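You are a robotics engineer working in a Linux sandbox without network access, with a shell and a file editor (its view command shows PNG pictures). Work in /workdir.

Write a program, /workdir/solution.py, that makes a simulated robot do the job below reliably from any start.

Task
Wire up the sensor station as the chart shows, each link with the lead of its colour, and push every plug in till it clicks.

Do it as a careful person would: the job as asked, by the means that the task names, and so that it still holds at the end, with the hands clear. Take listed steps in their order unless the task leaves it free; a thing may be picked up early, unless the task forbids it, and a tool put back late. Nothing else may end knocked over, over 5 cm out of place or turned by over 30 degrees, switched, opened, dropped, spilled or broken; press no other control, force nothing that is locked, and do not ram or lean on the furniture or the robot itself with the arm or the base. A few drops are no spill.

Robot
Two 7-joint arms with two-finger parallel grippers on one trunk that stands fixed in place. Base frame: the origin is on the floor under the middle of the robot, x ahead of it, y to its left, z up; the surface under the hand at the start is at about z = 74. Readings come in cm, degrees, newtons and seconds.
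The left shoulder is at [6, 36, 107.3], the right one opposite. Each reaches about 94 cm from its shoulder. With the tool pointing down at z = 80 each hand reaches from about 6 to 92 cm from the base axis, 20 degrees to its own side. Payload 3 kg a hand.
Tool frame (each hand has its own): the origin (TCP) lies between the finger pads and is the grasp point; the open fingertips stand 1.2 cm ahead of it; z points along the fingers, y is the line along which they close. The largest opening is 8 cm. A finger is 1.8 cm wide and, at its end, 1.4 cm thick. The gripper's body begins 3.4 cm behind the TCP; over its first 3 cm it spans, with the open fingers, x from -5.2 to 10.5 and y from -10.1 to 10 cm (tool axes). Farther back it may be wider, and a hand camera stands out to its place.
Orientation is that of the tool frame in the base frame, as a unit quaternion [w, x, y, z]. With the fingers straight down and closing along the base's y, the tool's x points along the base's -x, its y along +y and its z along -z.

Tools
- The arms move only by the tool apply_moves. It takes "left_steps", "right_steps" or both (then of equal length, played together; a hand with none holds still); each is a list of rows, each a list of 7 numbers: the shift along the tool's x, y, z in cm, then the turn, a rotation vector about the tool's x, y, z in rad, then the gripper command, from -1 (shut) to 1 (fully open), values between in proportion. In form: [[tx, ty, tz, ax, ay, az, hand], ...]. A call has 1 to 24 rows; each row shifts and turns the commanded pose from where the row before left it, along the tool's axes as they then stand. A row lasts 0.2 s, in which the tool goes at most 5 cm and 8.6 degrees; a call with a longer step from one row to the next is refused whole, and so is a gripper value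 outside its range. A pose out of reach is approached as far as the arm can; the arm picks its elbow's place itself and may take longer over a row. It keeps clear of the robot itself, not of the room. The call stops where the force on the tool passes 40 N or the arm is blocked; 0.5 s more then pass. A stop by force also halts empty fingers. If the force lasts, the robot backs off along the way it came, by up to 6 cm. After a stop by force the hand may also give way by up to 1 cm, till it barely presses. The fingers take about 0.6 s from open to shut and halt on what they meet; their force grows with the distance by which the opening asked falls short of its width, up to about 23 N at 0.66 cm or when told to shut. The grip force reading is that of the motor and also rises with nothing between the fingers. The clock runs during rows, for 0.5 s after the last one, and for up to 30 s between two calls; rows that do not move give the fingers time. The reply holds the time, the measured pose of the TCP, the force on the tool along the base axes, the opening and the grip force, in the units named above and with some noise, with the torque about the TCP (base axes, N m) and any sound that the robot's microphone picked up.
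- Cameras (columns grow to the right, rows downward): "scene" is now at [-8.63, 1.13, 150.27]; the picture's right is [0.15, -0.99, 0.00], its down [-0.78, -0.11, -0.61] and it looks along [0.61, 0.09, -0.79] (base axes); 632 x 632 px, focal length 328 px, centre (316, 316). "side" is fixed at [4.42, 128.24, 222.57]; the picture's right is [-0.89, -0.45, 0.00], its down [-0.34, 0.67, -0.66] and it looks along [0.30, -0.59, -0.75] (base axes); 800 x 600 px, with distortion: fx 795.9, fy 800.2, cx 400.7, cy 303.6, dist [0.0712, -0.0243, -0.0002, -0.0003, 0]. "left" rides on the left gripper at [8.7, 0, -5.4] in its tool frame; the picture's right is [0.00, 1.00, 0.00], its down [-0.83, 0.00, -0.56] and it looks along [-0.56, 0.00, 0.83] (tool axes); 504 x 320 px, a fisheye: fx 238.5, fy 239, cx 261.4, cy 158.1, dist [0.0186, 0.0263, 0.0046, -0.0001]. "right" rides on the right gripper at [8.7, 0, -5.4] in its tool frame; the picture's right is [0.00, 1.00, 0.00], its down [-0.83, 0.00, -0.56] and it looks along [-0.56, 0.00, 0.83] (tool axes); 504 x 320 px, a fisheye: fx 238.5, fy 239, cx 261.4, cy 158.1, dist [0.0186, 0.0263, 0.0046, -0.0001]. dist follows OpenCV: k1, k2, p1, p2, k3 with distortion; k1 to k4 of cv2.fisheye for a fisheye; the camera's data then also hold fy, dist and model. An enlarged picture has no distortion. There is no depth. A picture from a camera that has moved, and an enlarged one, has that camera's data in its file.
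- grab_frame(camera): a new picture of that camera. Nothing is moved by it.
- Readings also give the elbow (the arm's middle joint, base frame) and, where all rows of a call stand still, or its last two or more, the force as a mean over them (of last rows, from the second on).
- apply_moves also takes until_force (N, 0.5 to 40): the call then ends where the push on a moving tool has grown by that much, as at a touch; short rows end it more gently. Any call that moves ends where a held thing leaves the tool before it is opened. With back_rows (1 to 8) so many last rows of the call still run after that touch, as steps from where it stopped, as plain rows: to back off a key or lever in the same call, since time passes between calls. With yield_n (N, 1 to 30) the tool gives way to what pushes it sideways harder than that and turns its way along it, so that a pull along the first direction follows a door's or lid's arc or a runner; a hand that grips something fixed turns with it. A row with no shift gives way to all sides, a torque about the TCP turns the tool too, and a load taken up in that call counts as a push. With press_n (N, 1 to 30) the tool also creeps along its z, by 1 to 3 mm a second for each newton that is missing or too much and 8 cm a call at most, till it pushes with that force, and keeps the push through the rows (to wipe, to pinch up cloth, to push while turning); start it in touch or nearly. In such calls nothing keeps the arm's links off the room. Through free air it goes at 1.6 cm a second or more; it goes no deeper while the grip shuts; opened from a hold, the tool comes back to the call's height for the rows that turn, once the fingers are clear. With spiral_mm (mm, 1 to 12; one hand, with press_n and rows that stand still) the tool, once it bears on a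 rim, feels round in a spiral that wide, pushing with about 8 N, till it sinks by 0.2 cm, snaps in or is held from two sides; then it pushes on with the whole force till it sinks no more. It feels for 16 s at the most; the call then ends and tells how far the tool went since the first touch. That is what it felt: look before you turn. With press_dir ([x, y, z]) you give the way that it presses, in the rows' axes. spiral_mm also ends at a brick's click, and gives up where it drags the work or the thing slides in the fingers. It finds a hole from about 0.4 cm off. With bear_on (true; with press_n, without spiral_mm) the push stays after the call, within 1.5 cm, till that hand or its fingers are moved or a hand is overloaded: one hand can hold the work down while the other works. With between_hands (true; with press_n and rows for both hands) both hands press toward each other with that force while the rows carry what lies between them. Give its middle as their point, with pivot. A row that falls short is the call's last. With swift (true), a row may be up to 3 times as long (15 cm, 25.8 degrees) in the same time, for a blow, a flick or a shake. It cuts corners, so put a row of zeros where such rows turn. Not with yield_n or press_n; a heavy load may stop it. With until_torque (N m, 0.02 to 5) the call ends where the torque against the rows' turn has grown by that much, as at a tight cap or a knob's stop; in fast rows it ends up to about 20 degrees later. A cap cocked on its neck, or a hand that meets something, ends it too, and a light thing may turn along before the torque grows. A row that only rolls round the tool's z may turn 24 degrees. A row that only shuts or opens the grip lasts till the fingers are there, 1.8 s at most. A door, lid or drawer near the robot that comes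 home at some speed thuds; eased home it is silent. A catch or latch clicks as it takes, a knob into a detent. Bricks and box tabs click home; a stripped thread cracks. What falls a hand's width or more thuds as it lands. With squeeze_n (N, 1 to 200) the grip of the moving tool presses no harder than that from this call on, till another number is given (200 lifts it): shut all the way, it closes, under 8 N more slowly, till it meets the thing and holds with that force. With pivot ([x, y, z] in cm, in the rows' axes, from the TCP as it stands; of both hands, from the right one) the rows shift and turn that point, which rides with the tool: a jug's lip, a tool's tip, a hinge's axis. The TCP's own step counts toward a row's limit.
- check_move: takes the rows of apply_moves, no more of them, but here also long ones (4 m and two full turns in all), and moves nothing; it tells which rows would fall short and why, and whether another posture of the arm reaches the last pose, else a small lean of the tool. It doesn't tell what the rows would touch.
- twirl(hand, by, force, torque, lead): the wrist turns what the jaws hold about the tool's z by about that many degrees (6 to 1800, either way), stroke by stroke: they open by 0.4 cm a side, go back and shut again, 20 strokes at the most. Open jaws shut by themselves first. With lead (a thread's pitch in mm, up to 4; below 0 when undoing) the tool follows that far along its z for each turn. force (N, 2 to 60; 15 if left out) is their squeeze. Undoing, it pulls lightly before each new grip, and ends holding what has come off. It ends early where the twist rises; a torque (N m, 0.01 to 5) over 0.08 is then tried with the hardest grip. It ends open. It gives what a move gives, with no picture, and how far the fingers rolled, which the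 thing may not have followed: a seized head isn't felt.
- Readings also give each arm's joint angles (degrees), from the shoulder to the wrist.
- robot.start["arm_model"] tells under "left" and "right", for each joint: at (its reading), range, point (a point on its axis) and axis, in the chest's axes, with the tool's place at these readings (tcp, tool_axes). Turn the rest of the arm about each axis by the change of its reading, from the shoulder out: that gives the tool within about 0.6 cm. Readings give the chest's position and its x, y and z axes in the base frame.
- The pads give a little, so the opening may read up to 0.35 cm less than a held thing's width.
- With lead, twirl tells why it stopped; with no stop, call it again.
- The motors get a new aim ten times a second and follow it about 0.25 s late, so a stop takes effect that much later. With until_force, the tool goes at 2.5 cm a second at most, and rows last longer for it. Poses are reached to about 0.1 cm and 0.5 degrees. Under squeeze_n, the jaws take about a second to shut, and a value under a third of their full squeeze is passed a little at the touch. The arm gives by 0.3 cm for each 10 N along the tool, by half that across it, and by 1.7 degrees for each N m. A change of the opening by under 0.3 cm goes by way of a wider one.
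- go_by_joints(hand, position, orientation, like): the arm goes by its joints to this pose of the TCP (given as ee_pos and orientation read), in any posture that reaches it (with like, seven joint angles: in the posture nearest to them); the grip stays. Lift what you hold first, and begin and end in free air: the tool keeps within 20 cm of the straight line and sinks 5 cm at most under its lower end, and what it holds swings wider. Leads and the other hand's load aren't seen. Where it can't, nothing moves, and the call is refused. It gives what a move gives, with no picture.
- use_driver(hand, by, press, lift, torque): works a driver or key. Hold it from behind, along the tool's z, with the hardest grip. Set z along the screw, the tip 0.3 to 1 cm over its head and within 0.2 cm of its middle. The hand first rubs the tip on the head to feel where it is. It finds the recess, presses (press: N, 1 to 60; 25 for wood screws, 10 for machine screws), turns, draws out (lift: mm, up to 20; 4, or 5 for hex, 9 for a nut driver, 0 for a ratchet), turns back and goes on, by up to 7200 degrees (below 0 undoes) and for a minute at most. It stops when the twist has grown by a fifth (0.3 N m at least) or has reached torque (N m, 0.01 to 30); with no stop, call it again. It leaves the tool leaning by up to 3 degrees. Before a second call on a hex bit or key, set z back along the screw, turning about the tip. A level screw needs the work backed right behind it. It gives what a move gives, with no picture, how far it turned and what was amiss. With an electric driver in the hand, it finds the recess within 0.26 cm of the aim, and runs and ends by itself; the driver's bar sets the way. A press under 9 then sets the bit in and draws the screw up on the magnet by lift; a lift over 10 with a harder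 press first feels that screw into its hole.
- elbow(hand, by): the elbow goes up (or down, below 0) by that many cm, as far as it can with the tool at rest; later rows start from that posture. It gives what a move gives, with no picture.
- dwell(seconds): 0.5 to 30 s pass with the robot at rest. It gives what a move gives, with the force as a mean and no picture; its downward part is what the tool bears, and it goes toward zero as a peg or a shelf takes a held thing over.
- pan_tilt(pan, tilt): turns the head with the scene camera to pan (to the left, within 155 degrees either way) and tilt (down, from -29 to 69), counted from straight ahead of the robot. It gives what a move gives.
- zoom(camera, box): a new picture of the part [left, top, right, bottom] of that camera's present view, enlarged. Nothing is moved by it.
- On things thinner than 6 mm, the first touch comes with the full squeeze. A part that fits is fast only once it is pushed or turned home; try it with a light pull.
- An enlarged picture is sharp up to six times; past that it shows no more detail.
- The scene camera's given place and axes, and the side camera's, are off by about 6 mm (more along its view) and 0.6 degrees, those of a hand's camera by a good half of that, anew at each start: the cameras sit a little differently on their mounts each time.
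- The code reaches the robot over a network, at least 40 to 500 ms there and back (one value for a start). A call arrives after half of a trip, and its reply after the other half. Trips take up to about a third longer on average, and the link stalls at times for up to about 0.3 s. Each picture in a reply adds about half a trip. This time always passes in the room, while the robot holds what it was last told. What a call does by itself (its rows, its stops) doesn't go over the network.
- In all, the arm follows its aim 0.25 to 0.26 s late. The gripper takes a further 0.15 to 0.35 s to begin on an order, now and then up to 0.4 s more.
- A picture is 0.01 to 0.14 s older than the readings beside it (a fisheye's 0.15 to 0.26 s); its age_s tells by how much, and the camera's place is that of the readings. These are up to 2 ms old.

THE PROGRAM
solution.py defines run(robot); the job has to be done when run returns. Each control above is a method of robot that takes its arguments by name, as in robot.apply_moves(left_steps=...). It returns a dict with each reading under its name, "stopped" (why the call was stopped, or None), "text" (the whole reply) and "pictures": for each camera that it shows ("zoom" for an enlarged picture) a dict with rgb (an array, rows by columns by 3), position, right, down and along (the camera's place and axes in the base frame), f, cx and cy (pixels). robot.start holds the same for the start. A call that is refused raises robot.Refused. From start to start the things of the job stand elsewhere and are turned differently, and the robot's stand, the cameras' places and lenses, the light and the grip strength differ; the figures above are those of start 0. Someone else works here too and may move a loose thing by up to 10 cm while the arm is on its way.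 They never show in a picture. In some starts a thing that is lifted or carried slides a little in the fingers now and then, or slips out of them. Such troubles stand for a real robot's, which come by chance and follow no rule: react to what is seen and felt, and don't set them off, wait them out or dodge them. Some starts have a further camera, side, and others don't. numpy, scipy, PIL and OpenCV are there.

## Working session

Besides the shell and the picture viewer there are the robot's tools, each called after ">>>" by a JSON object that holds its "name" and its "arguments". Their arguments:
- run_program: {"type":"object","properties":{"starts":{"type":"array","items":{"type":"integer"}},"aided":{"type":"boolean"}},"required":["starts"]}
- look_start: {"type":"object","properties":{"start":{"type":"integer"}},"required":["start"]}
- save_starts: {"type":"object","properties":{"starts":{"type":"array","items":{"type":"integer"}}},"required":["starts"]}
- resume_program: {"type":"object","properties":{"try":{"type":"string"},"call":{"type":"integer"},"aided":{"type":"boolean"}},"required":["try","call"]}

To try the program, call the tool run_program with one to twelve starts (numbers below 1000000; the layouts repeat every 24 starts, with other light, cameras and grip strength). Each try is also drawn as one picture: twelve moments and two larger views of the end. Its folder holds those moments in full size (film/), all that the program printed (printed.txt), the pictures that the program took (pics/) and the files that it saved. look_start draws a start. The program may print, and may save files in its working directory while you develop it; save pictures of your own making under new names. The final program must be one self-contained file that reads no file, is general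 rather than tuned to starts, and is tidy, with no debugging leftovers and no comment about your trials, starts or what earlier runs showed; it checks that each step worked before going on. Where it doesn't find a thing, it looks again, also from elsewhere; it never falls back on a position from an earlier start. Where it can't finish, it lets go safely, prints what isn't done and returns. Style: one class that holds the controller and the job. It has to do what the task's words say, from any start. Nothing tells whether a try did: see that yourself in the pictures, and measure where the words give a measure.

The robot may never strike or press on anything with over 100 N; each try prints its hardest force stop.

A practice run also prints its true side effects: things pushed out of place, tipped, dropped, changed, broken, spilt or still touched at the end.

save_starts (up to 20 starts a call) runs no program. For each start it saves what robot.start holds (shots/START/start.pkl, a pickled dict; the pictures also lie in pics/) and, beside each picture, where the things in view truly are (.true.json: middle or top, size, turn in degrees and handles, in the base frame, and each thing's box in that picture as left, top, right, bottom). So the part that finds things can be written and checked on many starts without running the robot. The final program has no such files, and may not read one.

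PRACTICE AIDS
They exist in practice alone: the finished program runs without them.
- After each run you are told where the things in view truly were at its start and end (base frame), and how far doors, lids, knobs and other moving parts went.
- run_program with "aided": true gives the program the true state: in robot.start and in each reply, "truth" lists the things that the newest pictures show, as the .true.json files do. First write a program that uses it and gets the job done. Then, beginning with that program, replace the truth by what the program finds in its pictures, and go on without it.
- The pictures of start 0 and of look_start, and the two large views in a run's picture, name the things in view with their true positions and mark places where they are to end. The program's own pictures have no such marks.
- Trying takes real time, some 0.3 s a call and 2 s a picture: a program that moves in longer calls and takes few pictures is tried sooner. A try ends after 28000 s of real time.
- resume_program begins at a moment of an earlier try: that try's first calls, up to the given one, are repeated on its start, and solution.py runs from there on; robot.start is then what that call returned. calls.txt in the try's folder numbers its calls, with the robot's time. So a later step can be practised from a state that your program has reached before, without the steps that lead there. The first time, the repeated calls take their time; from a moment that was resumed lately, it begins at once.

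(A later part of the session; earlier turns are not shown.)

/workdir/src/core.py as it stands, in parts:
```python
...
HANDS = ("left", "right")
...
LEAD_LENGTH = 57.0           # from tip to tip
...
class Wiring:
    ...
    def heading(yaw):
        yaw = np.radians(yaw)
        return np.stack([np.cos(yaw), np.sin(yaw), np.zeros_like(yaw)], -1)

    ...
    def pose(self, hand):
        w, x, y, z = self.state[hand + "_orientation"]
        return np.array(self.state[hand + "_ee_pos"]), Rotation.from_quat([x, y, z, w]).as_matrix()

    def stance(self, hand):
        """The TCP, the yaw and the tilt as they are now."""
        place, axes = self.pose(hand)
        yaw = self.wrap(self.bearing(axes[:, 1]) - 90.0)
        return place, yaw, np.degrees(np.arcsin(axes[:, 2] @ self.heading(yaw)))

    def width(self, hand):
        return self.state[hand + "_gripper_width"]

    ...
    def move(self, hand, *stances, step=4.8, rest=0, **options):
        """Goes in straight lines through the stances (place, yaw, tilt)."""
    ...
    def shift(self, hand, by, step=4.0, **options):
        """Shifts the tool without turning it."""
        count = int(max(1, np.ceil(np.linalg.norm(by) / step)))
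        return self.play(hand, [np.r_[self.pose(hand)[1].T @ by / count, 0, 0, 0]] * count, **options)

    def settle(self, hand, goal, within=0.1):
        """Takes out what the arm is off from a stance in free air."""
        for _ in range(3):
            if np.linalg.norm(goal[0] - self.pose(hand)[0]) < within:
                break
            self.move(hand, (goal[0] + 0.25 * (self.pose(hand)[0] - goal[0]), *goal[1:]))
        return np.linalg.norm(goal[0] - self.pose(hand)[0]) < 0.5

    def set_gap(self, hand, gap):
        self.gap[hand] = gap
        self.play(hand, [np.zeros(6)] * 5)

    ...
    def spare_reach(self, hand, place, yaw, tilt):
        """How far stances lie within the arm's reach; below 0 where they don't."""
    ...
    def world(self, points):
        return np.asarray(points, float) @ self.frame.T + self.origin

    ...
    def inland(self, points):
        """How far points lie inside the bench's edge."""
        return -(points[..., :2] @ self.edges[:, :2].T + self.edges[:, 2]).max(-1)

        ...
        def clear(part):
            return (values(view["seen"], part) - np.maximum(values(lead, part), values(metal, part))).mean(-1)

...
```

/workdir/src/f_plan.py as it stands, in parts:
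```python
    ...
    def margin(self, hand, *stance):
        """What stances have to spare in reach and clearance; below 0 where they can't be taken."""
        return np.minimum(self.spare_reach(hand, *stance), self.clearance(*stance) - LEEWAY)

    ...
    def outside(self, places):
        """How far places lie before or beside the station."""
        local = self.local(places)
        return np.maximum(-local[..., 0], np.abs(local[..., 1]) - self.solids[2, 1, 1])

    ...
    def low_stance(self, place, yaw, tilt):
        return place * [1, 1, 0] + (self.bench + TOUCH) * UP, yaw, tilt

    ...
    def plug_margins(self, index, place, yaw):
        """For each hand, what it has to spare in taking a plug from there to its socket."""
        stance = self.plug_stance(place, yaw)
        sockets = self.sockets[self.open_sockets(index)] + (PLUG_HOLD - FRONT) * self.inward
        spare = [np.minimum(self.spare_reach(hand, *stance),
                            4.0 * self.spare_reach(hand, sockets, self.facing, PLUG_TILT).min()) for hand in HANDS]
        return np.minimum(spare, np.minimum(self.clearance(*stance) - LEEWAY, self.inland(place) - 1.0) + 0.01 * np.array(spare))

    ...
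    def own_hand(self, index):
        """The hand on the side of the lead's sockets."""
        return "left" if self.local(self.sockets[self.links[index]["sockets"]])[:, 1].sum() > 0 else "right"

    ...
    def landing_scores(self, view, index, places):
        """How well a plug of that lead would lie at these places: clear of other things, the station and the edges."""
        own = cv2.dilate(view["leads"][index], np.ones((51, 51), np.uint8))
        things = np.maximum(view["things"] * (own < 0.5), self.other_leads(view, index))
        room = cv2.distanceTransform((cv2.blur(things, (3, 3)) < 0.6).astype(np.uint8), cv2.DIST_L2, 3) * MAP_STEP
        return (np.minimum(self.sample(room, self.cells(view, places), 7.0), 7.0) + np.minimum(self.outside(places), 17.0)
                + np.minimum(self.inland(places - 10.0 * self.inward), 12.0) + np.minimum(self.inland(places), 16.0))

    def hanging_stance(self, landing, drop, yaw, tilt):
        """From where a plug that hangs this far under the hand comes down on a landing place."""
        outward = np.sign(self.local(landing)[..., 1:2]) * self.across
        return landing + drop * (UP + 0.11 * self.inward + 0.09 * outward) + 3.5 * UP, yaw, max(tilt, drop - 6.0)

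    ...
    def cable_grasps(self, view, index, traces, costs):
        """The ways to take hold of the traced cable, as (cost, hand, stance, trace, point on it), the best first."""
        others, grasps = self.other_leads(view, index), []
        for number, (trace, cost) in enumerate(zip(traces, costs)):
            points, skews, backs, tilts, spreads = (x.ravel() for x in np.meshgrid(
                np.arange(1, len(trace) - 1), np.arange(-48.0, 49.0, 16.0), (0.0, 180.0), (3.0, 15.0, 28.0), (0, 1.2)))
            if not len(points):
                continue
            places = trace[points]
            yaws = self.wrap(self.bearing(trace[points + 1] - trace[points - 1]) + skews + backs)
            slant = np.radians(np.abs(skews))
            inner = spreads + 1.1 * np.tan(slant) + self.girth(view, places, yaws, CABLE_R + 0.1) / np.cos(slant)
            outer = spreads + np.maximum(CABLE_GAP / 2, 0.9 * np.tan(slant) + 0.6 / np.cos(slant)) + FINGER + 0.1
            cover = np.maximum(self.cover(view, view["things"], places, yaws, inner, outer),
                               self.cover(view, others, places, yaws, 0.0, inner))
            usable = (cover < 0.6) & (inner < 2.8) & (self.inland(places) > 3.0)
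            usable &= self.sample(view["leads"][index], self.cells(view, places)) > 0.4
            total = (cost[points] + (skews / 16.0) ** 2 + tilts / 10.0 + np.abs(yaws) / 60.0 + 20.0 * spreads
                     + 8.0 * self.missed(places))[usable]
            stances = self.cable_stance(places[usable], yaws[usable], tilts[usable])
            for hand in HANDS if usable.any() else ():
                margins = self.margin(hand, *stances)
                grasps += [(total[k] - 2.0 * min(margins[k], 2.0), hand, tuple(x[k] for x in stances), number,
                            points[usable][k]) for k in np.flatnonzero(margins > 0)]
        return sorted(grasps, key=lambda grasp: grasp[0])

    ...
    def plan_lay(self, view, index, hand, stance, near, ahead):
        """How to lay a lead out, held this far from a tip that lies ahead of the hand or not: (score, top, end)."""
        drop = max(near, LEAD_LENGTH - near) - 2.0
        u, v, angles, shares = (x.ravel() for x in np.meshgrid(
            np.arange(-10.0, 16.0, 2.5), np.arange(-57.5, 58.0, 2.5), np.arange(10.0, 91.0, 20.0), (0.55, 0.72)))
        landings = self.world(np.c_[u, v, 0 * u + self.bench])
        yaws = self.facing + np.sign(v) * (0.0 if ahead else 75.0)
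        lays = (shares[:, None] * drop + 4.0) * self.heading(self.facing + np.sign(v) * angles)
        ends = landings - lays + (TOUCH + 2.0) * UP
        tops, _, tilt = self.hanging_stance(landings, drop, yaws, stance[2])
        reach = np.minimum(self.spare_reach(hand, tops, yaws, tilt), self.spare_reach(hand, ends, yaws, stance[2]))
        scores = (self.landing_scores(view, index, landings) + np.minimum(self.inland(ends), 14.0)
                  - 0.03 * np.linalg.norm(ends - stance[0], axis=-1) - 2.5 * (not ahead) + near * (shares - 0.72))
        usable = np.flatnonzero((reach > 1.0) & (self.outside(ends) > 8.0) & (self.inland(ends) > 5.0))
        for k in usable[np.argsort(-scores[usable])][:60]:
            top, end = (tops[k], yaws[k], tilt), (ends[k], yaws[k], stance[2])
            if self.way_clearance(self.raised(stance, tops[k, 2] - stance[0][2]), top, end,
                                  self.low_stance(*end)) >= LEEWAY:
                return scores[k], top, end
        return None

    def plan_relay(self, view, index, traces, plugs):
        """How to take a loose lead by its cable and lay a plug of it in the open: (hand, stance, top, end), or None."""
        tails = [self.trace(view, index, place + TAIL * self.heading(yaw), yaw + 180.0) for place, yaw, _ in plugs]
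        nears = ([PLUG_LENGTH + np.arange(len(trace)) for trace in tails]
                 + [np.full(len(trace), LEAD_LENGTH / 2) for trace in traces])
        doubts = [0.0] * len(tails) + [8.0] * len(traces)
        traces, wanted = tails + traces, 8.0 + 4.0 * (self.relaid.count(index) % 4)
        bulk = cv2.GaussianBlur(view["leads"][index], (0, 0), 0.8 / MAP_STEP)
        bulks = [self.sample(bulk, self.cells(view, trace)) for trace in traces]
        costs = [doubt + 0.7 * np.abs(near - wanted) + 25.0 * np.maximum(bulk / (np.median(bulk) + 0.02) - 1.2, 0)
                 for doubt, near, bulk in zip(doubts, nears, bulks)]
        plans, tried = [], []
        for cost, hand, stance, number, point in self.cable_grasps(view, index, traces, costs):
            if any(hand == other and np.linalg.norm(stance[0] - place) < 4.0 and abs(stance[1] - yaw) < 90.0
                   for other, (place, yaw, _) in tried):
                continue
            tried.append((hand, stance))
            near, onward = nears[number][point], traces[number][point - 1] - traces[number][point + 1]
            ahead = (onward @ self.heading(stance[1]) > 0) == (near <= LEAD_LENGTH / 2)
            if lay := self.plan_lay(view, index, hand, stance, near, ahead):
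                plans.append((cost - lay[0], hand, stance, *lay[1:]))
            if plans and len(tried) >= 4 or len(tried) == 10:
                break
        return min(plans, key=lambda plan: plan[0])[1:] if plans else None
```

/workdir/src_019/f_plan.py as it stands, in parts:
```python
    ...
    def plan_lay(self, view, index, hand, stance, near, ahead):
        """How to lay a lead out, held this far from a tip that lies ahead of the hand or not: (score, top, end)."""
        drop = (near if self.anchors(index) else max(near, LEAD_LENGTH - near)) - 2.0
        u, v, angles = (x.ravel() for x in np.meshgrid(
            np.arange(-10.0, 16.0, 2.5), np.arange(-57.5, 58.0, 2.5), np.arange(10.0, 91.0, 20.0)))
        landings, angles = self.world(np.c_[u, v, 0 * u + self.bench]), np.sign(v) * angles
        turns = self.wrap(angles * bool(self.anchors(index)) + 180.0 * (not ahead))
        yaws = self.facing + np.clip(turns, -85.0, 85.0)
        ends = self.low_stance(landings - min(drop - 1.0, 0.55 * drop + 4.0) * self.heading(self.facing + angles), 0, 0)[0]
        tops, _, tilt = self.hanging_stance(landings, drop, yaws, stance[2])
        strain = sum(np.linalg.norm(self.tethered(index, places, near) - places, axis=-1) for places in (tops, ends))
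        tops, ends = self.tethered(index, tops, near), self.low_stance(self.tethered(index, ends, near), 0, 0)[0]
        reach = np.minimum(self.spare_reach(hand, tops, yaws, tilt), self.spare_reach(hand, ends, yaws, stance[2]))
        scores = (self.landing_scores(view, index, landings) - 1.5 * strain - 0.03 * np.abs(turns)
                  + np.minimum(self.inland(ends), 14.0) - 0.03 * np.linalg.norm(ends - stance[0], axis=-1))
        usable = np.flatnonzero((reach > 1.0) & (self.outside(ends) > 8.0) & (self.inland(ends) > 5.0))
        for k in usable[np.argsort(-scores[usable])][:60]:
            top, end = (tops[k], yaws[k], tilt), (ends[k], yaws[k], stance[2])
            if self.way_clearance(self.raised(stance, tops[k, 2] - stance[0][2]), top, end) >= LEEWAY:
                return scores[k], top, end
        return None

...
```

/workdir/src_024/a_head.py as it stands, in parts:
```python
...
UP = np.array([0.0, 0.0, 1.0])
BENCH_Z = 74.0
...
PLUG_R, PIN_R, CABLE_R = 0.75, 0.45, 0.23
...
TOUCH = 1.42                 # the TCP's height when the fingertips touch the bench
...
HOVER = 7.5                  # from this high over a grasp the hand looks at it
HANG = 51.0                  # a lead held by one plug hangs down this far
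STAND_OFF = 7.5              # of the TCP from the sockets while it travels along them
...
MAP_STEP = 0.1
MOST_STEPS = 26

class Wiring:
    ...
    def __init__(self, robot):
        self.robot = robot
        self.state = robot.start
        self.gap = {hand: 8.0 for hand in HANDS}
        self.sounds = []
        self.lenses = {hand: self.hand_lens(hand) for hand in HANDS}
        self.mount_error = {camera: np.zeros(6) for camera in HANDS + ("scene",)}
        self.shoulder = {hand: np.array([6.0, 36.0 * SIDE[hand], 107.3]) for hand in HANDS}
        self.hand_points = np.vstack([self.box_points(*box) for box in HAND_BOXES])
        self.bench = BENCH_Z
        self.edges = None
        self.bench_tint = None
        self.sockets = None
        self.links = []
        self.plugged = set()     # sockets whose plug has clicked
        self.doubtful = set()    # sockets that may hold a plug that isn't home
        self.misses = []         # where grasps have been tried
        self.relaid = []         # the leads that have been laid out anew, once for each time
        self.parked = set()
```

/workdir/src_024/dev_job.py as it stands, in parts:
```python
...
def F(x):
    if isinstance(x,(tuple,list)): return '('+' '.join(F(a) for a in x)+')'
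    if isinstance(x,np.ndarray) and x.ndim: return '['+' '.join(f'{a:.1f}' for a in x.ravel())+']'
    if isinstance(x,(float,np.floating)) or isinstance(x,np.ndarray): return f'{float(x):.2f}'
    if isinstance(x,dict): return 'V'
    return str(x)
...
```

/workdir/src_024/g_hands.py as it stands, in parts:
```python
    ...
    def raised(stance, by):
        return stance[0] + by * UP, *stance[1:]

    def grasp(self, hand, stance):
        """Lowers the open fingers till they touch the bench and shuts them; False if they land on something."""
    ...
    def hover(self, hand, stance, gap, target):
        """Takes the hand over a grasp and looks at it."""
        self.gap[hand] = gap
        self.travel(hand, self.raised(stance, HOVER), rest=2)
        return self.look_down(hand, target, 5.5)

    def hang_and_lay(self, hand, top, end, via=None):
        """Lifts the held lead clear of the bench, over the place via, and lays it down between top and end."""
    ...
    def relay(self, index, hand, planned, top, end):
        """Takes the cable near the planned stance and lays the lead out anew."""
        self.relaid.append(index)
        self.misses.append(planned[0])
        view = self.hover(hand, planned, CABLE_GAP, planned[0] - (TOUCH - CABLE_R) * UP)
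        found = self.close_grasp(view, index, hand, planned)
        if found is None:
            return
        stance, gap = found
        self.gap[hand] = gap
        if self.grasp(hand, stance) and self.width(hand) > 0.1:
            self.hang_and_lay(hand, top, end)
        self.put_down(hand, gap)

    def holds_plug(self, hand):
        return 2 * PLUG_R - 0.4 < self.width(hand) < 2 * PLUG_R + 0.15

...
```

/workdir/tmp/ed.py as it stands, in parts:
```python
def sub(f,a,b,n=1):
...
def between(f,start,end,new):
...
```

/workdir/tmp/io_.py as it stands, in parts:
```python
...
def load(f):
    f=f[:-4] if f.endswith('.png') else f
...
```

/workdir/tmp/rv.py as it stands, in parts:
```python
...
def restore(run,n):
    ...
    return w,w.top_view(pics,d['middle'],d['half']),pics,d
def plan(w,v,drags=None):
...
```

```bash
cd /workdir && ls src_014 src_018; grep -n "def " src_014/f_plan.py src_014/g_hands.py; sed -n '/def drag/,/^$/p' src_014/g_hands.py;  for r in $(ls runs | grep "^01[0-8]"); do echo -n "$r: "; tail -1 runs/$r/printed.txt | cut -c1-100; done
```

```text
src_014:
a_head.py
b_motion.py
c_camera.py
core.py
d_station.py
dev_collect.py
dev_job.py
dev_rec.py
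e_leads.py
f_plan.py
final_run.py
g_hands.py
h_job.py

src_018:
a_head.py
b_motion.py
c_camera.py
core.py
d_station.py
dev_collect.py
dev_job.py
dev_rec.py
e_leads.py
f_plan.py
final_run.py
g_hands.py
h_job.py
src_014/f_plan.py:5:    def box_points(low, high):
src_014/f_plan.py:11:    def clearance(self, place, yaw, tilt):
src_014/f_plan.py:21:    def margin(self, hand, *stance):
src_014/f_plan.py:25:    def way_clearance(self, *stances):
src_014/f_plan.py:31:    def outside(self, places):
src_014/f_plan.py:36:    def cover(self, view, image, place, yaw, inner, outer):
src_014/f_plan.py:44:    def girth(self, view, place, yaw, radius):
src_014/f_plan.py:50:    def low_stance(self, place, yaw, tilt):
src_014/f_plan.py:53:    def plug_stance(self, place, yaw):
src_014/f_plan.py:56:    def plug_cover(self, view, place, yaw):
src_014/f_plan.py:60:    def open_sockets(self, index):
src_014/f_plan.py:63:    def anchors(self, index):
src_014/f_plan.py:67:    def plug_margins(self, index, place, yaw):
src_014/f_plan.py:75:    def missed(self, places):
src_014/f_plan.py:79:    def hand_for(self, view, index, plug):
src_014/f_plan.py:85:    def cable_grasps(self, view, index, traces, costs):
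src_014/f_plan.py:115:    def drag_goal(self, view, index, hand, stance, plug, between):
src_014/f_plan.py:154:    def lost_plug(self, index, traces, plugs):
src_014/f_plan.py:164:    def plan_drag(self, view, index, plugs, plug):
src_014/g_hands.py:5:    def raised(stance, by):
src_014/g_hands.py:8:    def grasp(self, hand, stance):
src_014/g_hands.py:21:    def let_go(self, hand, gap):
src_014/g_hands.py:26:    def put_down(self, hand):
src_014/g_hands.py:32:    def hover(self, hand, stance, gap, target):
src_014/g_hands.py:38:    def drag(self, index, hand, planned, goal):
src_014/g_hands.py:56:    def holds_plug(self, hand):
src_014/g_hands.py:59:    def pick(self, index, hand, plug):
src_014/g_hands.py:79:    def before(self, socket):
src_014/g_hands.py:83:    def carry(self, hand, socket):
src_014/g_hands.py:97:    def held_plug(self, hand):
src_014/g_hands.py:105:        def rim(middles, radii, angles):
src_014/g_hands.py:111:        def strength(step):
src_014/g_hands.py:114:        def edge(inside, outside):
src_014/g_hands.py:117:        def colour_ends(inside, outside):
src_014/g_hands.py:137:    def press(self, hand, force, **options):
src_014/g_hands.py:143:    def insert(self, hand, socket):
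src_014/g_hands.py:166:    def leave_in(self, hand, socket):
src_014/g_hands.py:173:    def plug_in(self, index, hand, plug, socket):
src_014/g_hands.py:185:    def push_home(self, socket):
    def drag(self, index, hand, planned, goal):
        """Takes the cable near the planned stance and slides the lead over the bench to the goal."""
        view = self.hover(hand, planned, CABLE_GAP, planned[0] - (TOUCH - CABLE_R) * UP)
        traces = self.loose_traces(view, index)
        costs = [3.0 * np.linalg.norm((trace - planned[0])[:, :2], axis=-1) for trace in traces]
        grasps = self.cable_grasps(view, index, traces, costs)
        self.misses.append(planned[0])
        for other, stance, gap, _, _ in grasps:
            if other == hand and abs(stance[1] - planned[1]) < 40.0 and np.linalg.norm(stance[0] - planned[0]) < 3.5:
                break
        else:
            return
        self.gap[hand] = gap
        if not self.grasp(hand, stance):
            return self.let_go(hand, gap)
        self.move(hand, self.raised(stance, 3.0), self.raised(goal, 3.0), step=0.5, until_force=7.0)
        self.put_down(hand)

010_start1: <run_path>.Wiring.Trouble: the right hand's camera does not find the sockets
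010_start10: <run_path>.Wiring.Trouble: the right hand's camera does not find the sockets
010_start14: <run_path>.Wiring.Trouble: the right hand's camera does not find the sockets
010_start15: <run_path>.Wiring.Trouble: the right hand's camera does not find the sockets
010_start17: <run_path>.Wiring.Trouble: the right hand's camera does not find the sockets
010_start21: <run_path>.Wiring.Trouble: the right hand's camera does not find the sockets
010_start3: <run_path>.Wiring.Trouble: the right hand's camera does not find the sockets
010_start7: <run_path>.Wiring.Trouble: the right hand's camera does not find the sockets
011_start10: {'left': array([-0.18, -0.12,  0.89, -0.  ,  0.01, -0.  ]), 'right': array([ 0.27,  0.07,  0.3 , -0.
012_start1: plugged [0, 1, 2, 3, 4, 7] drags 38 picks 6 presses 6 t 1572.4 real 2566
013_start14: plugged [0, 1, 2, 3, 4, 7] drags 5 picks 6 presses 6 t 511.1 real 889
013_start21: plugged [0, 1, 2, 3, 4, 5, 6, 7] drags 11 picks 8 presses 9 t 696.6 real 1335
014_start24: plugged [0, 1, 2, 3, 4, 5, 6, 7] drags 4 picks 8 presses 8 t 507.7 real 1186
014_start31: plugged [1, 2, 4, 7] drags 23 picks 5 presses 4 t 590.1 real 1309
014_start34: plugged [] drags 0 picks 0 presses 0 t 59.6 real 97
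014_start43: plugged [0, 3, 4, 5, 6, 7] drags 21 picks 7 presses 6 t 1176.9 real 2133
015_start31: ([61.4 -13.2 77.5] -0.02 17.61) [0.5, 0.0, -0.9] 1.37
016_start12: IndexError: list index out of range
016_start4: IndexError: list index out of range
017_start12: (15.5, 10, 42) [([5.0, 42.0, 75.0], 32.0)] 1.35
017_start4: (15.5, 10, 42) [([4.0, 42.0, 75.0], 32.0)] 1.37
018_start27: plugged [np.int64(0), np.int64(1), 2, 3, 4, np.int64(5), 6, np.int64(7)] drags 8 picks 8 presses 8 t
018_start29: plugged [0, np.int64(1), 2, np.int64(3), 4, np.int64(7)] drags 14 picks 8 presses 6 t 973.5 real 140
018_start41: plugged [1, np.int64(2), np.int64(3), 4, np.int64(5), 6, np.int64(7)] drags 6 picks 7 presses 7 t 73
018_start55: plugged [np.int64(0), np.int64(1), 2, 3, np.int64(4), 5, np.int64(6), 7] drags 6 picks 8 presses 8 t
018_start58: plugged [0, np.int64(1), 2, np.int64(3), 5, np.int64(6)] drags 11 picks 7 presses 11 t 1043.2 real 1
018_start67: plugged [1, np.int64(2), 4, np.int64(5), 6, np.int64(7)] drags 16 picks 6 presses 6 t 1051.8 real 14
```

```bash
cd /workdir && cat tmp/io_.py | head -40; ls shots | tr '\n' ' '; cat tmp/t9.py | head -40
```

```text
import json,glob,pickle,numpy as np,cv2
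np.set_printoptions(precision=2,suppress=True,linewidth=170)
def load(f):
    f=f[:-4] if f.endswith('.png') else f
    j=json.load(open(f+'.json'));j={k:np.array(v) if isinstance(v,list) else v for k,v in j.items()};j['rgb']=cv2.imread(f+'.png')[...,::-1].copy();return j
def zooms(run): return sorted(glob.glob(f'{run}/pics/*zoom.png'))
def truth(s):
    T={}
    for f in glob.glob(f'shots/{s%24}/pics/*.true.json'):
        for t in json.load(open(f))['things']: T[(t['name'],tuple(t['centre']))]=t
    return list(T.values())
class Fake:
    def __init__(s,n=0): s.start=pickle.load(open(f'shots/{n%24}/start.pkl','rb'))
_logs={}
def zoom_at(run,call,back=0):
    if run not in _logs: _logs[run]=([i for i,x in enumerate(pickle.load(open(run+'/log.pkl','rb'))) if x[0]=='zoom'],sorted(zooms(run),key=lambda f:int(f.split('/')[-1].split('_')[0])))
    calls,files=_logs[run]; k=max(i for i,c in enumerate(calls) if c<=call)
    return cv2.imread(files[k-back+len(files)-len(calls)])[...,::-1].copy()
def F(x):
    if isinstance(x,(tuple,list)): return '('+' '.join(F(a) for a in x)+')'
    if isinstance(x,dict): return 'V'
    if isinstance(x,np.ndarray) and x.ndim: return '['+' '.join(f'{a:.1f}' for a in x.ravel())+']'
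    if isinstance(x,(float,np.floating,np.ndarray)): return f'{float(x):.2f}'
    return str(x)
0 1 10 11 12 13 14 15 16 17 18 19 2 20 21 22 23 3 4 5 6 7 8 9 import sys,time; sys.path[:0]=['src','tmp']
from io_ import *; import core
from core import *
for run in sorted(sum((glob.glob(f'runs/{a}*') for a in sys.argv[1:]),[])):
    log=pickle.load(open(run+'/log.pkl','rb'))
    Z=[i for i,x in enumerate(log) if x[0]=='zoom']
    def pic(i): return dict(log[i][2]['pictures']['zoom'],rgb=zoom_at(run,i))
    w=Wiring(Fake(0)); S=w.socket_row([pic(i) for i in Z[:3]]); w.set_sockets(S); out=S.copy(); t=time.time()
    for hand,part in(('right',slice(0,4)),('left',slice(4,8))):
        found=[]; n=[]
        I=[i for i in Z[6:22] if log[i][1]['camera']==hand]; I=[i for k,i in enumerate(I) if i-I[0]==2*k]
        for i in I:
            f=w.sightings(pic(i),out[part],4.5); n.append(len(f)); found+=f
            e,out[part]=w.adjust(found,S[part],3.0,[0.3,0.3,0.5,0.006,0.006,0.006])
        print(run[5:],hand,n,'rough off',(S[part]-out[part]).mean(0),'x',out[part][:,0],'z',out[part][:,2],'y',out[part][:,1])
    print('  scene',[len(w.sightings(pic(i),S,1.0)) for i in Z[4:6]],round(time.time()-t,1))
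```

```bash
cd /workdir && python3 - <<'E'
import sys; sys.path[:0]=['src','tmp']
from rv import *
a=cv2.imread('start0/pics/000_right.png'); a=cv2.resize(a,None,fx=1.5,fy=1.5,interpolation=cv2.INTER_CUBIC)
w,v,pics,d=restore('runs/024_start72',26); b=pics[0]['rgb'][...,::-1]; print(b.shape); b=cv2.resize(b[b.shape[0]//2:, b.shape[1]//4:3*b.shape[1]//4],(480,480),interpolation=cv2.INTER_CUBIC)
cv2.imwrite('tmp/a.png',np.hstack([a,b]))
for r,ns in (('024_start72',(25,)),('024_start75',(23,24,25,26)),('024_start40',(29,30,31,32))):
  for n in ns:
    d=pickle.load(open(f'runs/{r}/view{n:02d}.pkl','rb')); T=d['truth']; T=T['things'] if isinstance(T,dict) else T
    h='right' if '40' in r[-2:] else 'left'; s=d['vars']['state']; p=np.array(s[h+'_ee_pos'])
    for t in T:
        if t['name']=='green lead': print(r,n,p,s[h+'_gripper_width'],'top',round(t['top_z']-p[2],2),(np.array(t['corners'])-p).round(1).tolist())
E
```

```text
(504, 504, 3)
024_start72 25 [ 29.99  60.05 109.84] 2.4 top 0.86 [[-2.5, -2.8, -4.0], [-2.5, -2.8, -4.0], [4.1, 5.2, -4.3], [4.1, 5.2, -4.3]]
024_start75 23 [ 30.19  60.1  109.98] 2.4 top 1.02 [[-5.4, 2.5, -6.1], [4.0, 1.5, -10.1], [4.0, 1.5, -10.1], [-5.4, 2.5, -6.6]]
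024_start75 24 [69.59 54.54 83.07] 2.4 top 1.73 [[-21.2, 0.6, -19.6], [-21.1, 0.5, -19.1], [-1.3, 1.3, 1.6], [1.2, 7.8, -3.7]]
024_start75 25 [ 30.06  59.88 109.99] 2.4 top 1.21 [[-3.8, -1.4, -8.0], [-3.8, -1.4, -8.0], [3.7, 4.1, -8.4], [3.7, 4.1, -8.4]]
024_start75 26 [69.95 54.89 83.09] 2.4 top 1.91 [[-21.2, 1.8, -19.6], [-21.2, 1.7, -18.6], [5.8, 3.5, -6.1], [5.8, 3.5, -6.1]]
024_start40 29 [ 30.1  -59.94 109.99] 2.45 top 0.91 [[-4.0, -1.5, -3.5], [3.4, -4.2, -13.5], [3.0, -2.1, -0.9], [-3.2, -0.3, -18.8]]
024_start40 30 [ 61.3  -41.4   82.71] 2.03 top 0.99 [[-12.9, -0.9, -16.3], [-11.9, -1.8, -12.8], [1.2, 0.5, -8.0], [1.5, 5.5, -4.5]]
024_start40 31 [ 29.9  -59.97 109.94] 2.42 top 0.86 [[-8.6, -5.0, -24.2], [-7.3, -5.9, -29.8], [5.2, -2.6, -6.2], [4.6, -2.1, -3.1]]
024_start40 32 [ 68.36 -30.11  82.55] 2.42 top -7.95 [[-21.7, -2.5, -43.2], [-15.8, -6.8, -8.0], [-15.8, -6.8, -8.0], [-19.7, -1.3, -48.4]]
```

View /workdir/tmp/a.png

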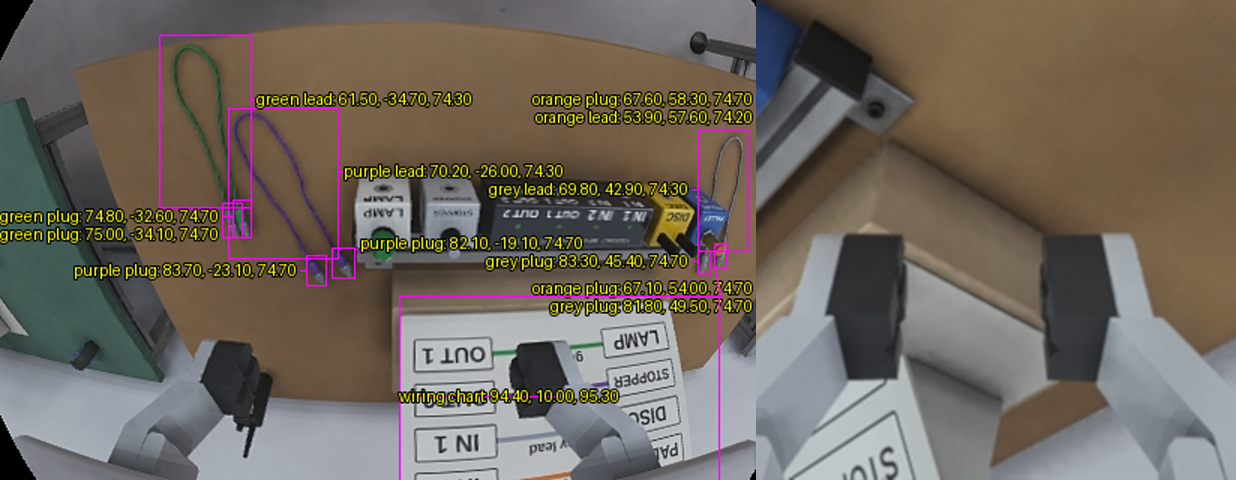

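```bash
cd /workdir && grep -h -B3 -A3 "STOP.*force" runs/024_start75/steps.txt runs/024_start103/steps.txt runs/019_start79/steps.txt | cut -c1-210; python3 - <<'E'
import pickle,glob,numpy as np
for r in sorted(glob.glob('runs/019*')+glob.glob('runs/024*')):
  L=pickle.load(open(r+'/log.pkl','rb'))
  for i,(n,kw,x) in enumerate(L):
    if x.get('stopped') and ('limit' in x['stopped'] or 'block' in x['stopped']):
        h='left' if 'left_steps' in kw else 'right'; p=[y for _,_,y in L[:i] if h+'_ee_pos' in y][-1]
        print(r[5:],i,{k:v for k,v in kw.items() if 'steps' not in k},p[h+'_ee_pos'],'->',x[h+'_ee_pos'],x[h+'_gripper_width'],x['stopped'][:260])
E
```

```text
#47 t91 v3 relay 2 right ([69.6 -15.7 75.4] 64.07 28.00) ([82.1 -37.5 106.0] -74.94 28.00) ([57.7 -22.7 77.4] -74.94 28.00)
   #54 t113 grasp ([69.1 -15.3 75.4] 94.07 28.00) -> True at ([69.2 -15.3 75.6] 93.97 27.86) w 0.24
   #59 t140 hang_and_lay ([82.1 -37.5 106.0] -74.94 28.00) ([57.7 -22.7 77.4] -74.94 28.00) -> True at ([57.6 -22.7 77.6] -75.08 27.78) w 0.23
   STOP #61 t142 stopped in row 1 (right hand): the force on the tool passed its limit at 40 N (the readings are from
   #62 t144 put_down 2.00 -> None at ([57.6 -22.8 83.0] -74.95 27.71) w 2.47
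   joints #64 t148 [-12.0, -44.7, -28.0, 149.6, -20.2, 72.8, -26.5] [30.0, -59.95, 110.0] None
#67 t151 v5 relay 2 right ([58.2 -22.0 75.4] 81.21 3.00) ([87.1 -37.5 106.0] 0.06 22.50) ([62.7 -22.7 77.4] 0.06 3.00)
019_start79 320 {'until_force': 3.0} [55.23, 37.58, 76.17] -> [55.29, 37.71, 75.41] 2.01 stopped in row 9 (left hand): the force on the tool passed its limit at 40 N (the readings are from after the stop); the commanded pose is now the measured one
024_start103 171 {'until_force': 3.0} [57.59, 43.43, 75.86] -> [57.6, 43.48, 75.3] 2.03 stopped in row 7 (left hand): the force on the tool passed its limit at 40 N (the readings are from after the stop); the commanded pose is now the measured one
024_start75 61 {} [57.58, -22.76, 75.57] -> [57.6, -22.67, 75.52] 1.35 stopped in row 1 (right hand): the force on the tool passed its limit at 40 N (the readings are from after the stop); the commanded pose is now the measured one
```

```bash
cd /workdir && python3 - <<'E'
import pickle,glob,numpy as np
for r,i in (('runs/019_start79',320),('runs/024_start103',171),('runs/024_start75',61)):
  L=pickle.load(open(r+'/log.pkl','rb'))
  for k in (i-1,i):
    n,kw,x=L[k]; h='left' if 'left_steps' in kw else 'right'
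    print(k,len(kw[h+'_steps']),np.round(kw[h+'_steps'][0],2),x['time'],x[h+'_ee_pos'],x[h+'_force'],x[h+'_gripper_width'],x['stopped'])
E
grep -i -h "hardest\|force" runs/024_start103/printed.txt runs/024_start75/printed.txt runs/019_start79/printed.txt | head; ls runs/024_start103 | grep -v pkl
```

```text
319 4 [ 0.11 -0.    0.41  0.    0.    0.   -0.5 ] 716.9 [55.23, 37.58, 76.17] [0.1, -0.1, -0.2] 2.01 None
320 10 [ 0.03 -0.    0.11  0.    0.    0.   -0.5 ] 719.2 [55.29, 37.71, 75.41] [-0.2, 0.5, 0.4] 2.01 stopped in row 9 (left hand): the force on the tool passed its limit at 40 N (the readings are from after the stop); the commanded pose is now the measured one
170 4 [ 0.02  0.    0.42  0.    0.    0.   -0.5 ] 401.1 [57.59, 43.43, 75.86] [-0.2, -0.8, 0.2] 2.04 None
171 10 [ 0.01  0.    0.11  0.    0.    0.   -0.5 ] 403.1 [57.6, 43.48, 75.3] [0.2, 0.0, 0.5] 2.03 stopped in row 7 (left hand): the force on the tool passed its limit at 40 N (the readings are from after the stop); the commanded pose is now the measured one
60 5 [ 0.2   0.    0.37  0.    0.    0.   -1.  ] 141.6 [57.58, -22.76, 75.57] [0.4, 0.4, 0.5] 0.23 None
61 5 [ 0.   0.   0.   0.   0.   0.  -0.4] 142.9 [57.6, -22.67, 75.52] [1.1, 1.1, -0.2] 1.35 stopped in row 1 (right hand): the force on the tool passed its limit at 40 N (the readings are from after the stop); the commanded pose is now the measured one
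calls.txt
film
film.png
pics
printed.txt
solution.py
steps.txt
```

```bash
cd /workdir && grep -n "bench" src/d_station.py; python3 - <<'E'
import pickle,glob,numpy as np,collections
from scipy.spatial.transform import Rotation as R
D=collections.defaultdict(list); F=[]
for r in sorted(glob.glob('runs/019*')+glob.glob('runs/024*')):
  L=pickle.load(open(r+'/log.pkl','rb')); b=pickle.load(open(r+'/view02.pkl','rb'))['vars']['bench']; zs=[]
  for i,(n,kw,x) in enumerate(L):
    if kw.get('until_force')==3.0:
        h='left' if 'left_steps' in kw else 'right'; w,a,c,d=x[h+'_orientation']; A=R.from_quat([a,c,d,w]).as_matrix()
        t=np.degrees(np.arccos(-A[2,2])); low=x[h+'_ee_pos'][2]+1.2*A[2,2]-0.9*abs(A[2,0])-(x[h+'_gripper_width']/2+1.)*abs(A[2,1])
        D[[3,15,17,28][np.argmin(np.abs(t-np.array([3,15.3,16.5,28])))]].append(low); zs.append(low); F.append(x['stopped'])
  print(r[5:],'bench %.2f'%b,'touch %.2f %.2f'%(np.median(zs),np.std(zs)),len(zs))
for k,v in D.items(): print(k,len(v),np.percentile(v,[0,5,25,50,75,95,100]).round(2))
import re
print(collections.Counter(re.sub(r'[\d.]+','#',s or '')[:110] for s in F))
E
```

```text
12:        self.bench = bench = level - SOCKET_RISE
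14:            [[0.0, first - 3.3, bench], [6.4, last + 3.3, level + 4.0]],     # modules
15:            [[2.6, first - 1.7, bench], [5.8, last + 1.7, level + 8.5]],     # what stands on them
16:            [[6.1, first - 4.5, bench], [10.6, last + 4.5, level + 2.2]],    # rail
17:            [[10.5, first - 4.2, bench], [14.0, last + 4.2, bench + 1.0]],  # its feet
18:            [[14.3, first + 0.3, bench], [37.0, last - 0.3, level + 4.3]],   # the chart's plinth
19:            [[15.5, first + 1.0, bench], [37.0, last - 1.0, level + 31.0]],  # chart
019_start32 bench 73.94 touch 74.03 0.01 10
019_start33 bench 73.98 touch 74.03 0.01 10
019_start38 bench 73.98 touch 74.02 0.01 10
019_start39 bench 74.03 touch 74.03 0.01 13
019_start42 bench 74.04 touch 74.03 0.01 21
019_start48 bench 73.99 touch 74.03 0.07 21
019_start51 bench 74.05 touch 74.03 0.01 13
019_start53 bench 73.98 touch 74.03 0.01 13
019_start65 bench 74.02 touch 74.03 0.01 12
019_start79 bench 74.15 touch 74.03 0.01 22
019_start82 bench 73.97 touch 74.03 0.01 11
019_start91 bench 74.01 touch 74.03 0.01 12
024_start103 bench 74.02 touch 74.03 0.01 12
024_start115 bench 74.01 touch 74.03 0.01 11
024_start25 bench 74.04 touch 74.02 0.01 10
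024_start37 bench 74.08 touch 74.03 0.01 18
024_start40 bench 73.98 touch 74.03 0.01 17
024_start44 bench 74.00 touch 74.03 0.01 12
024_start45 bench 73.94 touch 74.03 0.01 12
024_start46 bench 74.13 touch 74.03 0.11 13
024_start47 bench 74.09 touch 74.02 0.01 12
024_start66 bench 74.08 touch 74.03 0.01 13
024_start72 bench 73.96 touch 74.03 0.01 12
024_start75 bench 74.02 touch 74.03 0.10 16
17 182 [73.99 74.01 74.02 74.03 74.03 74.05 74.06]
28 22 [74.   74.   74.02 74.02 74.03 74.05 74.46]
3 91 [74.01 74.01 74.03 74.03 74.04 74.05 74.45]
15 31 [74.01 74.01 74.02 74.03 74.03 74.05 74.05]
Counter({'stopped in row # (right hand): the force on the tool changed by as much as was asked; the commanded pose now l': 165, 'stopped in row # (left hand): the force on the tool changed by as much as was asked; the commanded pose now li': 159, 'stopped in row # (left hand): the force on the tool passed its limit at # N (the readings are from after the s': 2})
```

```bash
cd /workdir && cat tmp/ed.py && grep -n "TOUCH" src/[a-h]_*.py | cut -c1-170
```

```text
def sub(f,a,b,n=1):
    f='src/'+f; s=open(f).read(); assert s.count(a)>=1,(f,a); open(f,'w').write(s.replace(a,b) if n==0 else s.replace(a,b,n))
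def between(f,start,end,new):
    f='src/'+f; s=open(f).read(); i=s.index(start); j=s.index(end,i) if end else len(s); open(f,'w').write(s[:i]+new+s[j:])
src/a_head.py:44:TOUCH = 1.42                 # the TCP's height when the fingertips touch the bench
src/f_plan.py:51:        return place * [1, 1, 0] + (self.bench + TOUCH) * UP, yaw, tilt
src/f_plan.py:148:        places, yaws = planned[0] + np.c_[dx, dy, 0 * dx] - (TOUCH - CABLE_R) * UP, planned[1] + turns
src/f_plan.py:176:        ends = landings - lays + (TOUCH + 2.0) * UP
src/g_hands.py:30:            if abs(v) < self.solids[2, 1, 1] + 3.0 and -11.0 < u < 8.0 and z > self.bench + TOUCH + 1.0:
src/g_hands.py:32:            self.shift(hand, -max(z - self.bench - TOUCH - 0.1, 0.1) * UP, step=0.5, until_force=4.0)
src/g_hands.py:66:        view = self.hover(hand, planned, CABLE_GAP, planned[0] - (TOUCH - CABLE_R) * UP)
src/g_hands.py:121:        usual = place + level @ [SHOULDER - PLUG_HOLD, 0.0, PLUG_R - TOUCH - 0.08]
src/g_hands.py:217:        place = self.sockets[socket] + (PLUG_HOLD - FRONT - 0.15) * self.inward + (TOUCH + 0.08 - PLUG_R) * UP
```

```bash
cd /workdir && python3 - <<'E'
import sys; sys.path[:0]=['tmp']
from ed import *
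sub('a_head.py',"TOUCH = 1.42                 # the TCP's height when the fingertips touch the bench\n",
"SKIM = 0.1                   # the fingertips stay this far over the bench\nPLUG_RISE = 0.77             # of the TCP over the axis of a held plug\n")
sub('a_head.py',"        self.bench = BENCH_Z\n","        self.bench = BENCH_Z\n        self.bench_felt = False\n")
sub('a_head.py',"HANG = 51.0 ","LAY = 24.0                   # from where a cable is let go to its far plug\nHANG = 51.0 ")
sub('f_plan.py',"""        return place * [1, 1, 0] + (self.bench + TOUCH) * UP, yaw, tilt
""","""        \"\"\"The stance over a place in which the fingertips skim the bench.\"\"\"
        rise = 1.2 * np.cos(np.radians(tilt)) + 0.9 * np.sin(np.radians(tilt)) + SKIM
        return place * [1, 1, 0] + np.multiply.outer(self.bench + rise, UP), yaw, tilt

    def under(self, places):
        \"\"\"Where a cable lies on the bench under these places.\"\"\"
        return places * [1, 1, 0] + (self.bench + CABLE_R) * UP
""")
sub('f_plan.py',"planned[0] + np.c_[dx, dy, 0 * dx] - (TOUCH - CABLE_R) * UP,","self.under(planned[0] + np.c_[dx, dy, 0 * dx]),")
between('f_plan.py',"        u, v, angles, shares =","        for k in usable[","""        u, v, angles = (x.ravel() for x in np.meshgrid(
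            np.arange(-10.0, 16.0, 2.5), np.arange(-57.5, 58.0, 2.5), np.arange(10.0, 91.0, 20.0)))
        landings, ways = self.world(np.c_[u, v, 0 * u + self.bench]), self.facing + np.sign(v) * angles
        yaws = self.facing + np.sign(v) * (0.0 if ahead else 75.0)
        ends = landings - LAY * self.heading(ways) + 3.4 * UP
        tops, _, tilt = self.hanging_stance(landings, drop, yaws, stance[2])
        reach = np.minimum(self.spare_reach(hand, tops, yaws, tilt), self.spare_reach(hand, ends, yaws, stance[2]))
        scores = (self.landing_scores(view, index, landings) + np.minimum(self.inland(ends), 14.0)
                  - 0.03 * np.linalg.norm(ends - stance[0], axis=-1) - 2.5 * (not ahead))
        usable = np.flatnonzero((reach > 1.0) & (self.outside(ends) > 8.0) & (self.inland(ends) > 5.0))
        usable = usable[self.plug_margins(index, landings[usable], ways[usable]).max(0) > 0]
""")
sub('f_plan.py',"8.0 + 4.0 * (self.relaid.count(index) % 4)","8.0 + 3.0 * (self.relaid.count(index) % 3)")
sub('f_plan.py',"doubt + 0.7 * np.abs(near - wanted)","doubt + np.abs(near - wanted)")
between('g_hands.py',"    def grasp(","    def hover(",'''    def grasp(self, hand, stance):
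        """Lowers the open fingers till they skim the bench and shuts them; False if they land on something."""
        above = self.raised(stance, 2.2)
        if (self.move(hand, above) or not self.settle(hand, above)
                or self.move(hand, self.raised(stance, 0.6), step=0.45, until_force=4.0)):
            return False
        if not self.bench_felt:
            self.shift(hand, -1.2 * UP, step=0.06, until_force=3.0)
            higher = self.pose(hand)[0][2] - stance[0][2] + SKIM
            if higher > 0.3:
                return False
            self.bench, self.bench_felt, stance = self.bench + higher, True, self.raised(stance, higher)
        stopped = self.move(hand, stance, step=0.12, until_force=3.0)
        if stopped and np.linalg.norm(self.pose(hand)[0] - stance[0]) > 0.22:
            return False
        self.settle(hand, stance, 0.05)
        self.set_gap(hand, 0.0)
        self.bench_felt = self.width(hand) > 0.1
        return True

    def let_go(self, hand, gap):
        """Opens the fingers and lifts them clear."""
        self.set_gap(hand, gap)
        self.shift(hand, HOVER * UP, step=2.5)

    def put_down(self, hand):
        """Lowers what the hand holds to the nearest free stretch of the bench and lets go of it."""
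        place, yaw, tilt = self.stance(hand)
        dx, dy = (x.ravel() for x in np.meshgrid(*[np.arange(-24.0, 25.0, 2.0)] * 2))
        lows, _, _ = self.raised(self.low_stance(place + np.c_[dx, dy, 0 * dx], yaw, tilt), 0.5)
        spare = np.minimum(self.margin(hand, lows, yaw + 0 * dx, tilt) - 2.5, self.inland(lows) - 8.0)
        low = lows[np.argmin(np.hypot(dx, dy) - 20.0 * np.minimum(spare, 0.0))]
        self.move(hand, (np.r_[low[:2], max(place[2], low[2])], yaw, tilt), step=1.0, until_force=6.0)
        self.shift(hand, (low[2] - self.pose(hand)[0][2]) * UP, step=0.5, until_force=4.0)
        self.let_go(hand, 7.0)    # wide, or the cable may stay on the ledge behind a fingertip

''')
sub('g_hands.py',"planned[0] - (TOUCH - CABLE_R) * UP)","self.under(planned[0]))")
sub('g_hands.py',"""            self.hang_and_lay(hand, top, end)
        self.put_down(hand, gap)
""","""            self.hang_and_lay(hand, top, end)
            self.put_down(hand)
        else:
            self.let_go(hand, gap)
""")
sub('g_hands.py',"PLUG_R - TOUCH - 0.08]","-PLUG_RISE]")
sub('g_hands.py',"(TOUCH + 0.08 - PLUG_R) * UP","PLUG_RISE * UP")
sub('a_head.py',"MOST_STEPS = 26","MOST_STEPS = 32")
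E
grep -n "TOUCH" src/[a-h]_*.py; ./build.sh dev_job.py; cat tmp/t12.py | head -30; python3 - <<'E'
import sys; sys.path[:0]=['src','tmp']
from rv import *
for r,n in (('024_start72',9),('024_start72',17),('024_start40',1),('024_start40',21),('024_start75',1),('024_start115',1),('024_start37',13)):
    w,v,pics,d=restore('runs/'+r,n); print(r,n,F(plan(w,v)))
E
```

```text
import sys; sys.path[:0]=['src','tmp']
from rv import *
ims=[]
for a in sys.argv[1:]:
  r,ns=a.split(':'); run=glob.glob(f'runs/{r}*')[0]
  for n in map(int,ns.split(',')):
    w,v,pics,d=restore(run,n); w.misses=[]; w.relaid=[]; out,t=plan(w,v); L=lambda p:w.local(p)[:2].round()
    g=w.plane(w.world([26,66,74.2]),-w.across,-w.inward,(132,50),0.27)
    im=np.nan_to_num(w.colours_at(pics,g)).astype(np.uint8)[...,::-1].copy(); cv2.putText(im,f'{run[-2:]} v{n}',(4,16),0,.5,(0,255,255),1); ims.append(im)
    px=lambda p:(int((66-w.local(p)[1])/.27),int((26-w.local(p)[0])/.27))
    def bar(s,c): cv2.line(im,px(s[0]-2.5*w.heading(s[1]+90)),px(s[0]+2.5*w.heading(s[1]+90)),c,2)
    if not out: print(run[-2:],n,'none',t)
    elif out[0][0]=='anew': print(run[-2:],n,'anew',out[0][1][1:])
    elif out[0][0]=='plug':
        _,i,h,p=out[0][1]; s=''; cv2.circle(im,px(p[0]),7,(0,0,255),1)
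        if not w.anchors(i): sc,k,top=w.first_socket(v,i,h); s=f'socket {k} top {L(top[0])} {sc:.0f}'; cv2.arrowedLine(im,px(top[0]),px(w.before(k)[0]),(255,255,0),1,tipLength=.05)
        print(run[-2:],n,'plug',i,h,L(p[0]),s,t)
    else:
        i,h,st,top,end=out[0][1]; near=0; print(run[-2:],n,'relay',i,h,L(st[0]),f'{st[1]:.0f} {st[2]:.0f} near {near:.0f} top',L(top[0]),f'z{top[0][2]-74:.0f} end',L(end[0]),f'{end[1]:.0f}',t)
        bar(st,(0,0,255)); bar(end,(255,0,0)); cv2.arrowedLine(im,px(top[0]),px(end[0]),(255,255,0),1,tipLength=.05)
while len(ims)%3: ims.append(ims[0]*0)
cv2.imwrite('tmp/a.png',np.vstack([np.hstack(ims[i:i+3]) for i in range(0,len(ims),3)]))
024_start72 9 (((relay (3 right ([62.6 -36.0 75.3] -0.19 3.00) ([88.4 -43.5 117.0] 0.06 33.50) ([63.3 -28.0 77.4] 0.06 3.00)))) 2.80)
024_start72 17 (((relay (3 left ([58.6 -9.8 75.3] 11.09 3.00) ([83.5 58.8 119.0] 0.06 35.50) ([58.2 43.0 77.4] 0.06 3.00)))) 3.20)
024_start40 1 (((relay (2 right ([65.4 -22.2 75.6] 4.49 28.00) ([87.7 -42.9 110.0] 0.08 28.00) ([63.3 -28.0 77.4] 0.08 28.00)))) 3.70)
024_start40 21 (((relay (3 right ([56.4 -38.8 75.3] 33.32 3.00) ([88.3 -35.9 116.0] 0.08 32.50) ([60.5 -28.3 77.4] 0.08 3.00)))) 1.10)
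024_start75 1 (((relay (2 right ([70.3 -15.5 75.6] 51.43 28.00) ([82.1 -37.5 106.0] -74.94 28.00) ([58.2 -23.0 77.4] -74.94 28.00)))) 2.10)
024_start115 1 (((relay (1 left ([68.5 41.0 75.6] -82.91 28.00) ([82.1 59.8 104.0] 74.72 28.00) ([58.3 45.5 77.4] 74.72 28.00)))) 3.00)
024_start37 13 (((relay (1 left ([69.9 53.2 75.4] -40.75 3.00) ([83.4 63.9 119.1] 0.21 35.50) ([58.1 48.0 77.5] 0.21 3.00)))) 2.50)
```

```bash
cd /workdir && python3 - <<'E'
import sys; sys.path[:0]=['tmp']
from ed import *
sub('f_plan.py',"""    def cable_grasps(self, view, index, traces, costs):
        \"\"\"The ways to take hold of the traced cable, as (cost, hand, stance, trace, point on it), the best first.\"\"\"""",
"""    def cable_grasps(self, view, index, hand, traces, costs):
        \"\"\"The ways to take hold of the traced cable, as (cost, stance, trace, point on it), the best first.\"\"\"""")
sub('f_plan.py',"""            for hand in HANDS if usable.any() else ():
                margins = self.margin(hand, *stances)
                grasps += [(total[k] - 2.0 * min(margins[k], 2.0), hand, tuple(x[k] for x in stances), number,
                            points[usable][k]) for k in np.flatnonzero(margins > 0)]
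""","""            margins = self.margin(hand, *stances) if usable.any() else total
            grasps += [(total[k] - 2.0 * min(margins[k], 2.0), tuple(x[k] for x in stances), number, points[usable][k])
                       for k in np.flatnonzero(margins > 0)]
""")
between('f_plan.py',"        plans, tried = [], []",None,'''        for hand in sorted(HANDS, key=lambda hand: hand != self.own_hand(index)):
            plans, tried = [], []
            for cost, stance, number, point in self.cable_grasps(view, index, hand, traces, costs):
                if any(np.linalg.norm(stance[0] - place) < 4.0 and abs(stance[1] - yaw) < 90.0 for place, yaw, _ in tried):
                    continue
                tried.append(stance)
                near, onward = nears[number][point], traces[number][point - 1] - traces[number][point + 1]
                ahead = (onward @ self.heading(stance[1]) > 0) == (near <= LEAD_LENGTH / 2)
                if lay := self.plan_lay(view, index, hand, stance, near, ahead):
                    plans.append((cost - lay[0], hand, stance, *lay[1:]))
                if plans and len(tried) >= 4 or len(tried) == 10:
                    break
            if plans:
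                return min(plans, key=lambda plan: plan[0])[1:]
        return None
''')
E
./build.sh dev_job.py; python3 - <<'E'
import sys; sys.path[:0]=['src','tmp']
from rv import *
for r,n in (('024_start72',17),('024_start75',19),('024_start40',27),('024_start75',29)):
    w,v,pics,d=restore('runs/'+r,n); print(r,n,F(plan(w,v)))
E
rm -rf src_025; cp -r src src_025
```

```text
024_start72 17 (((relay (3 right ([58.6 -9.8 75.3] 11.09 3.00) ([88.7 -43.7 119.0] 0.06 35.50) ([63.3 -28.0 77.4] 0.06 3.00)))) 2.20)
024_start75 19 (((relay (3 right ([71.2 -21.4 75.4] -60.52 3.00) ([89.2 -36.7 125.0] 0.06 41.50) ([63.2 -20.5 77.4] 0.06 3.00)))) 3.00)
024_start40 27 (((relay (3 right ([60.8 -8.2 75.3] -9.19 3.00) ([86.2 -36.2 119.0] 0.08 35.50) ([60.8 -20.5 77.4] 0.08 3.00)))) 3.40)
024_start75 29 (((relay (2 right ([72.3 -32.5 75.4] 4.50 3.00) ([86.6 -34.1 124.0] 0.06 40.50) ([60.7 -18.0 77.4] 0.06 3.00)))) 2.50)
```

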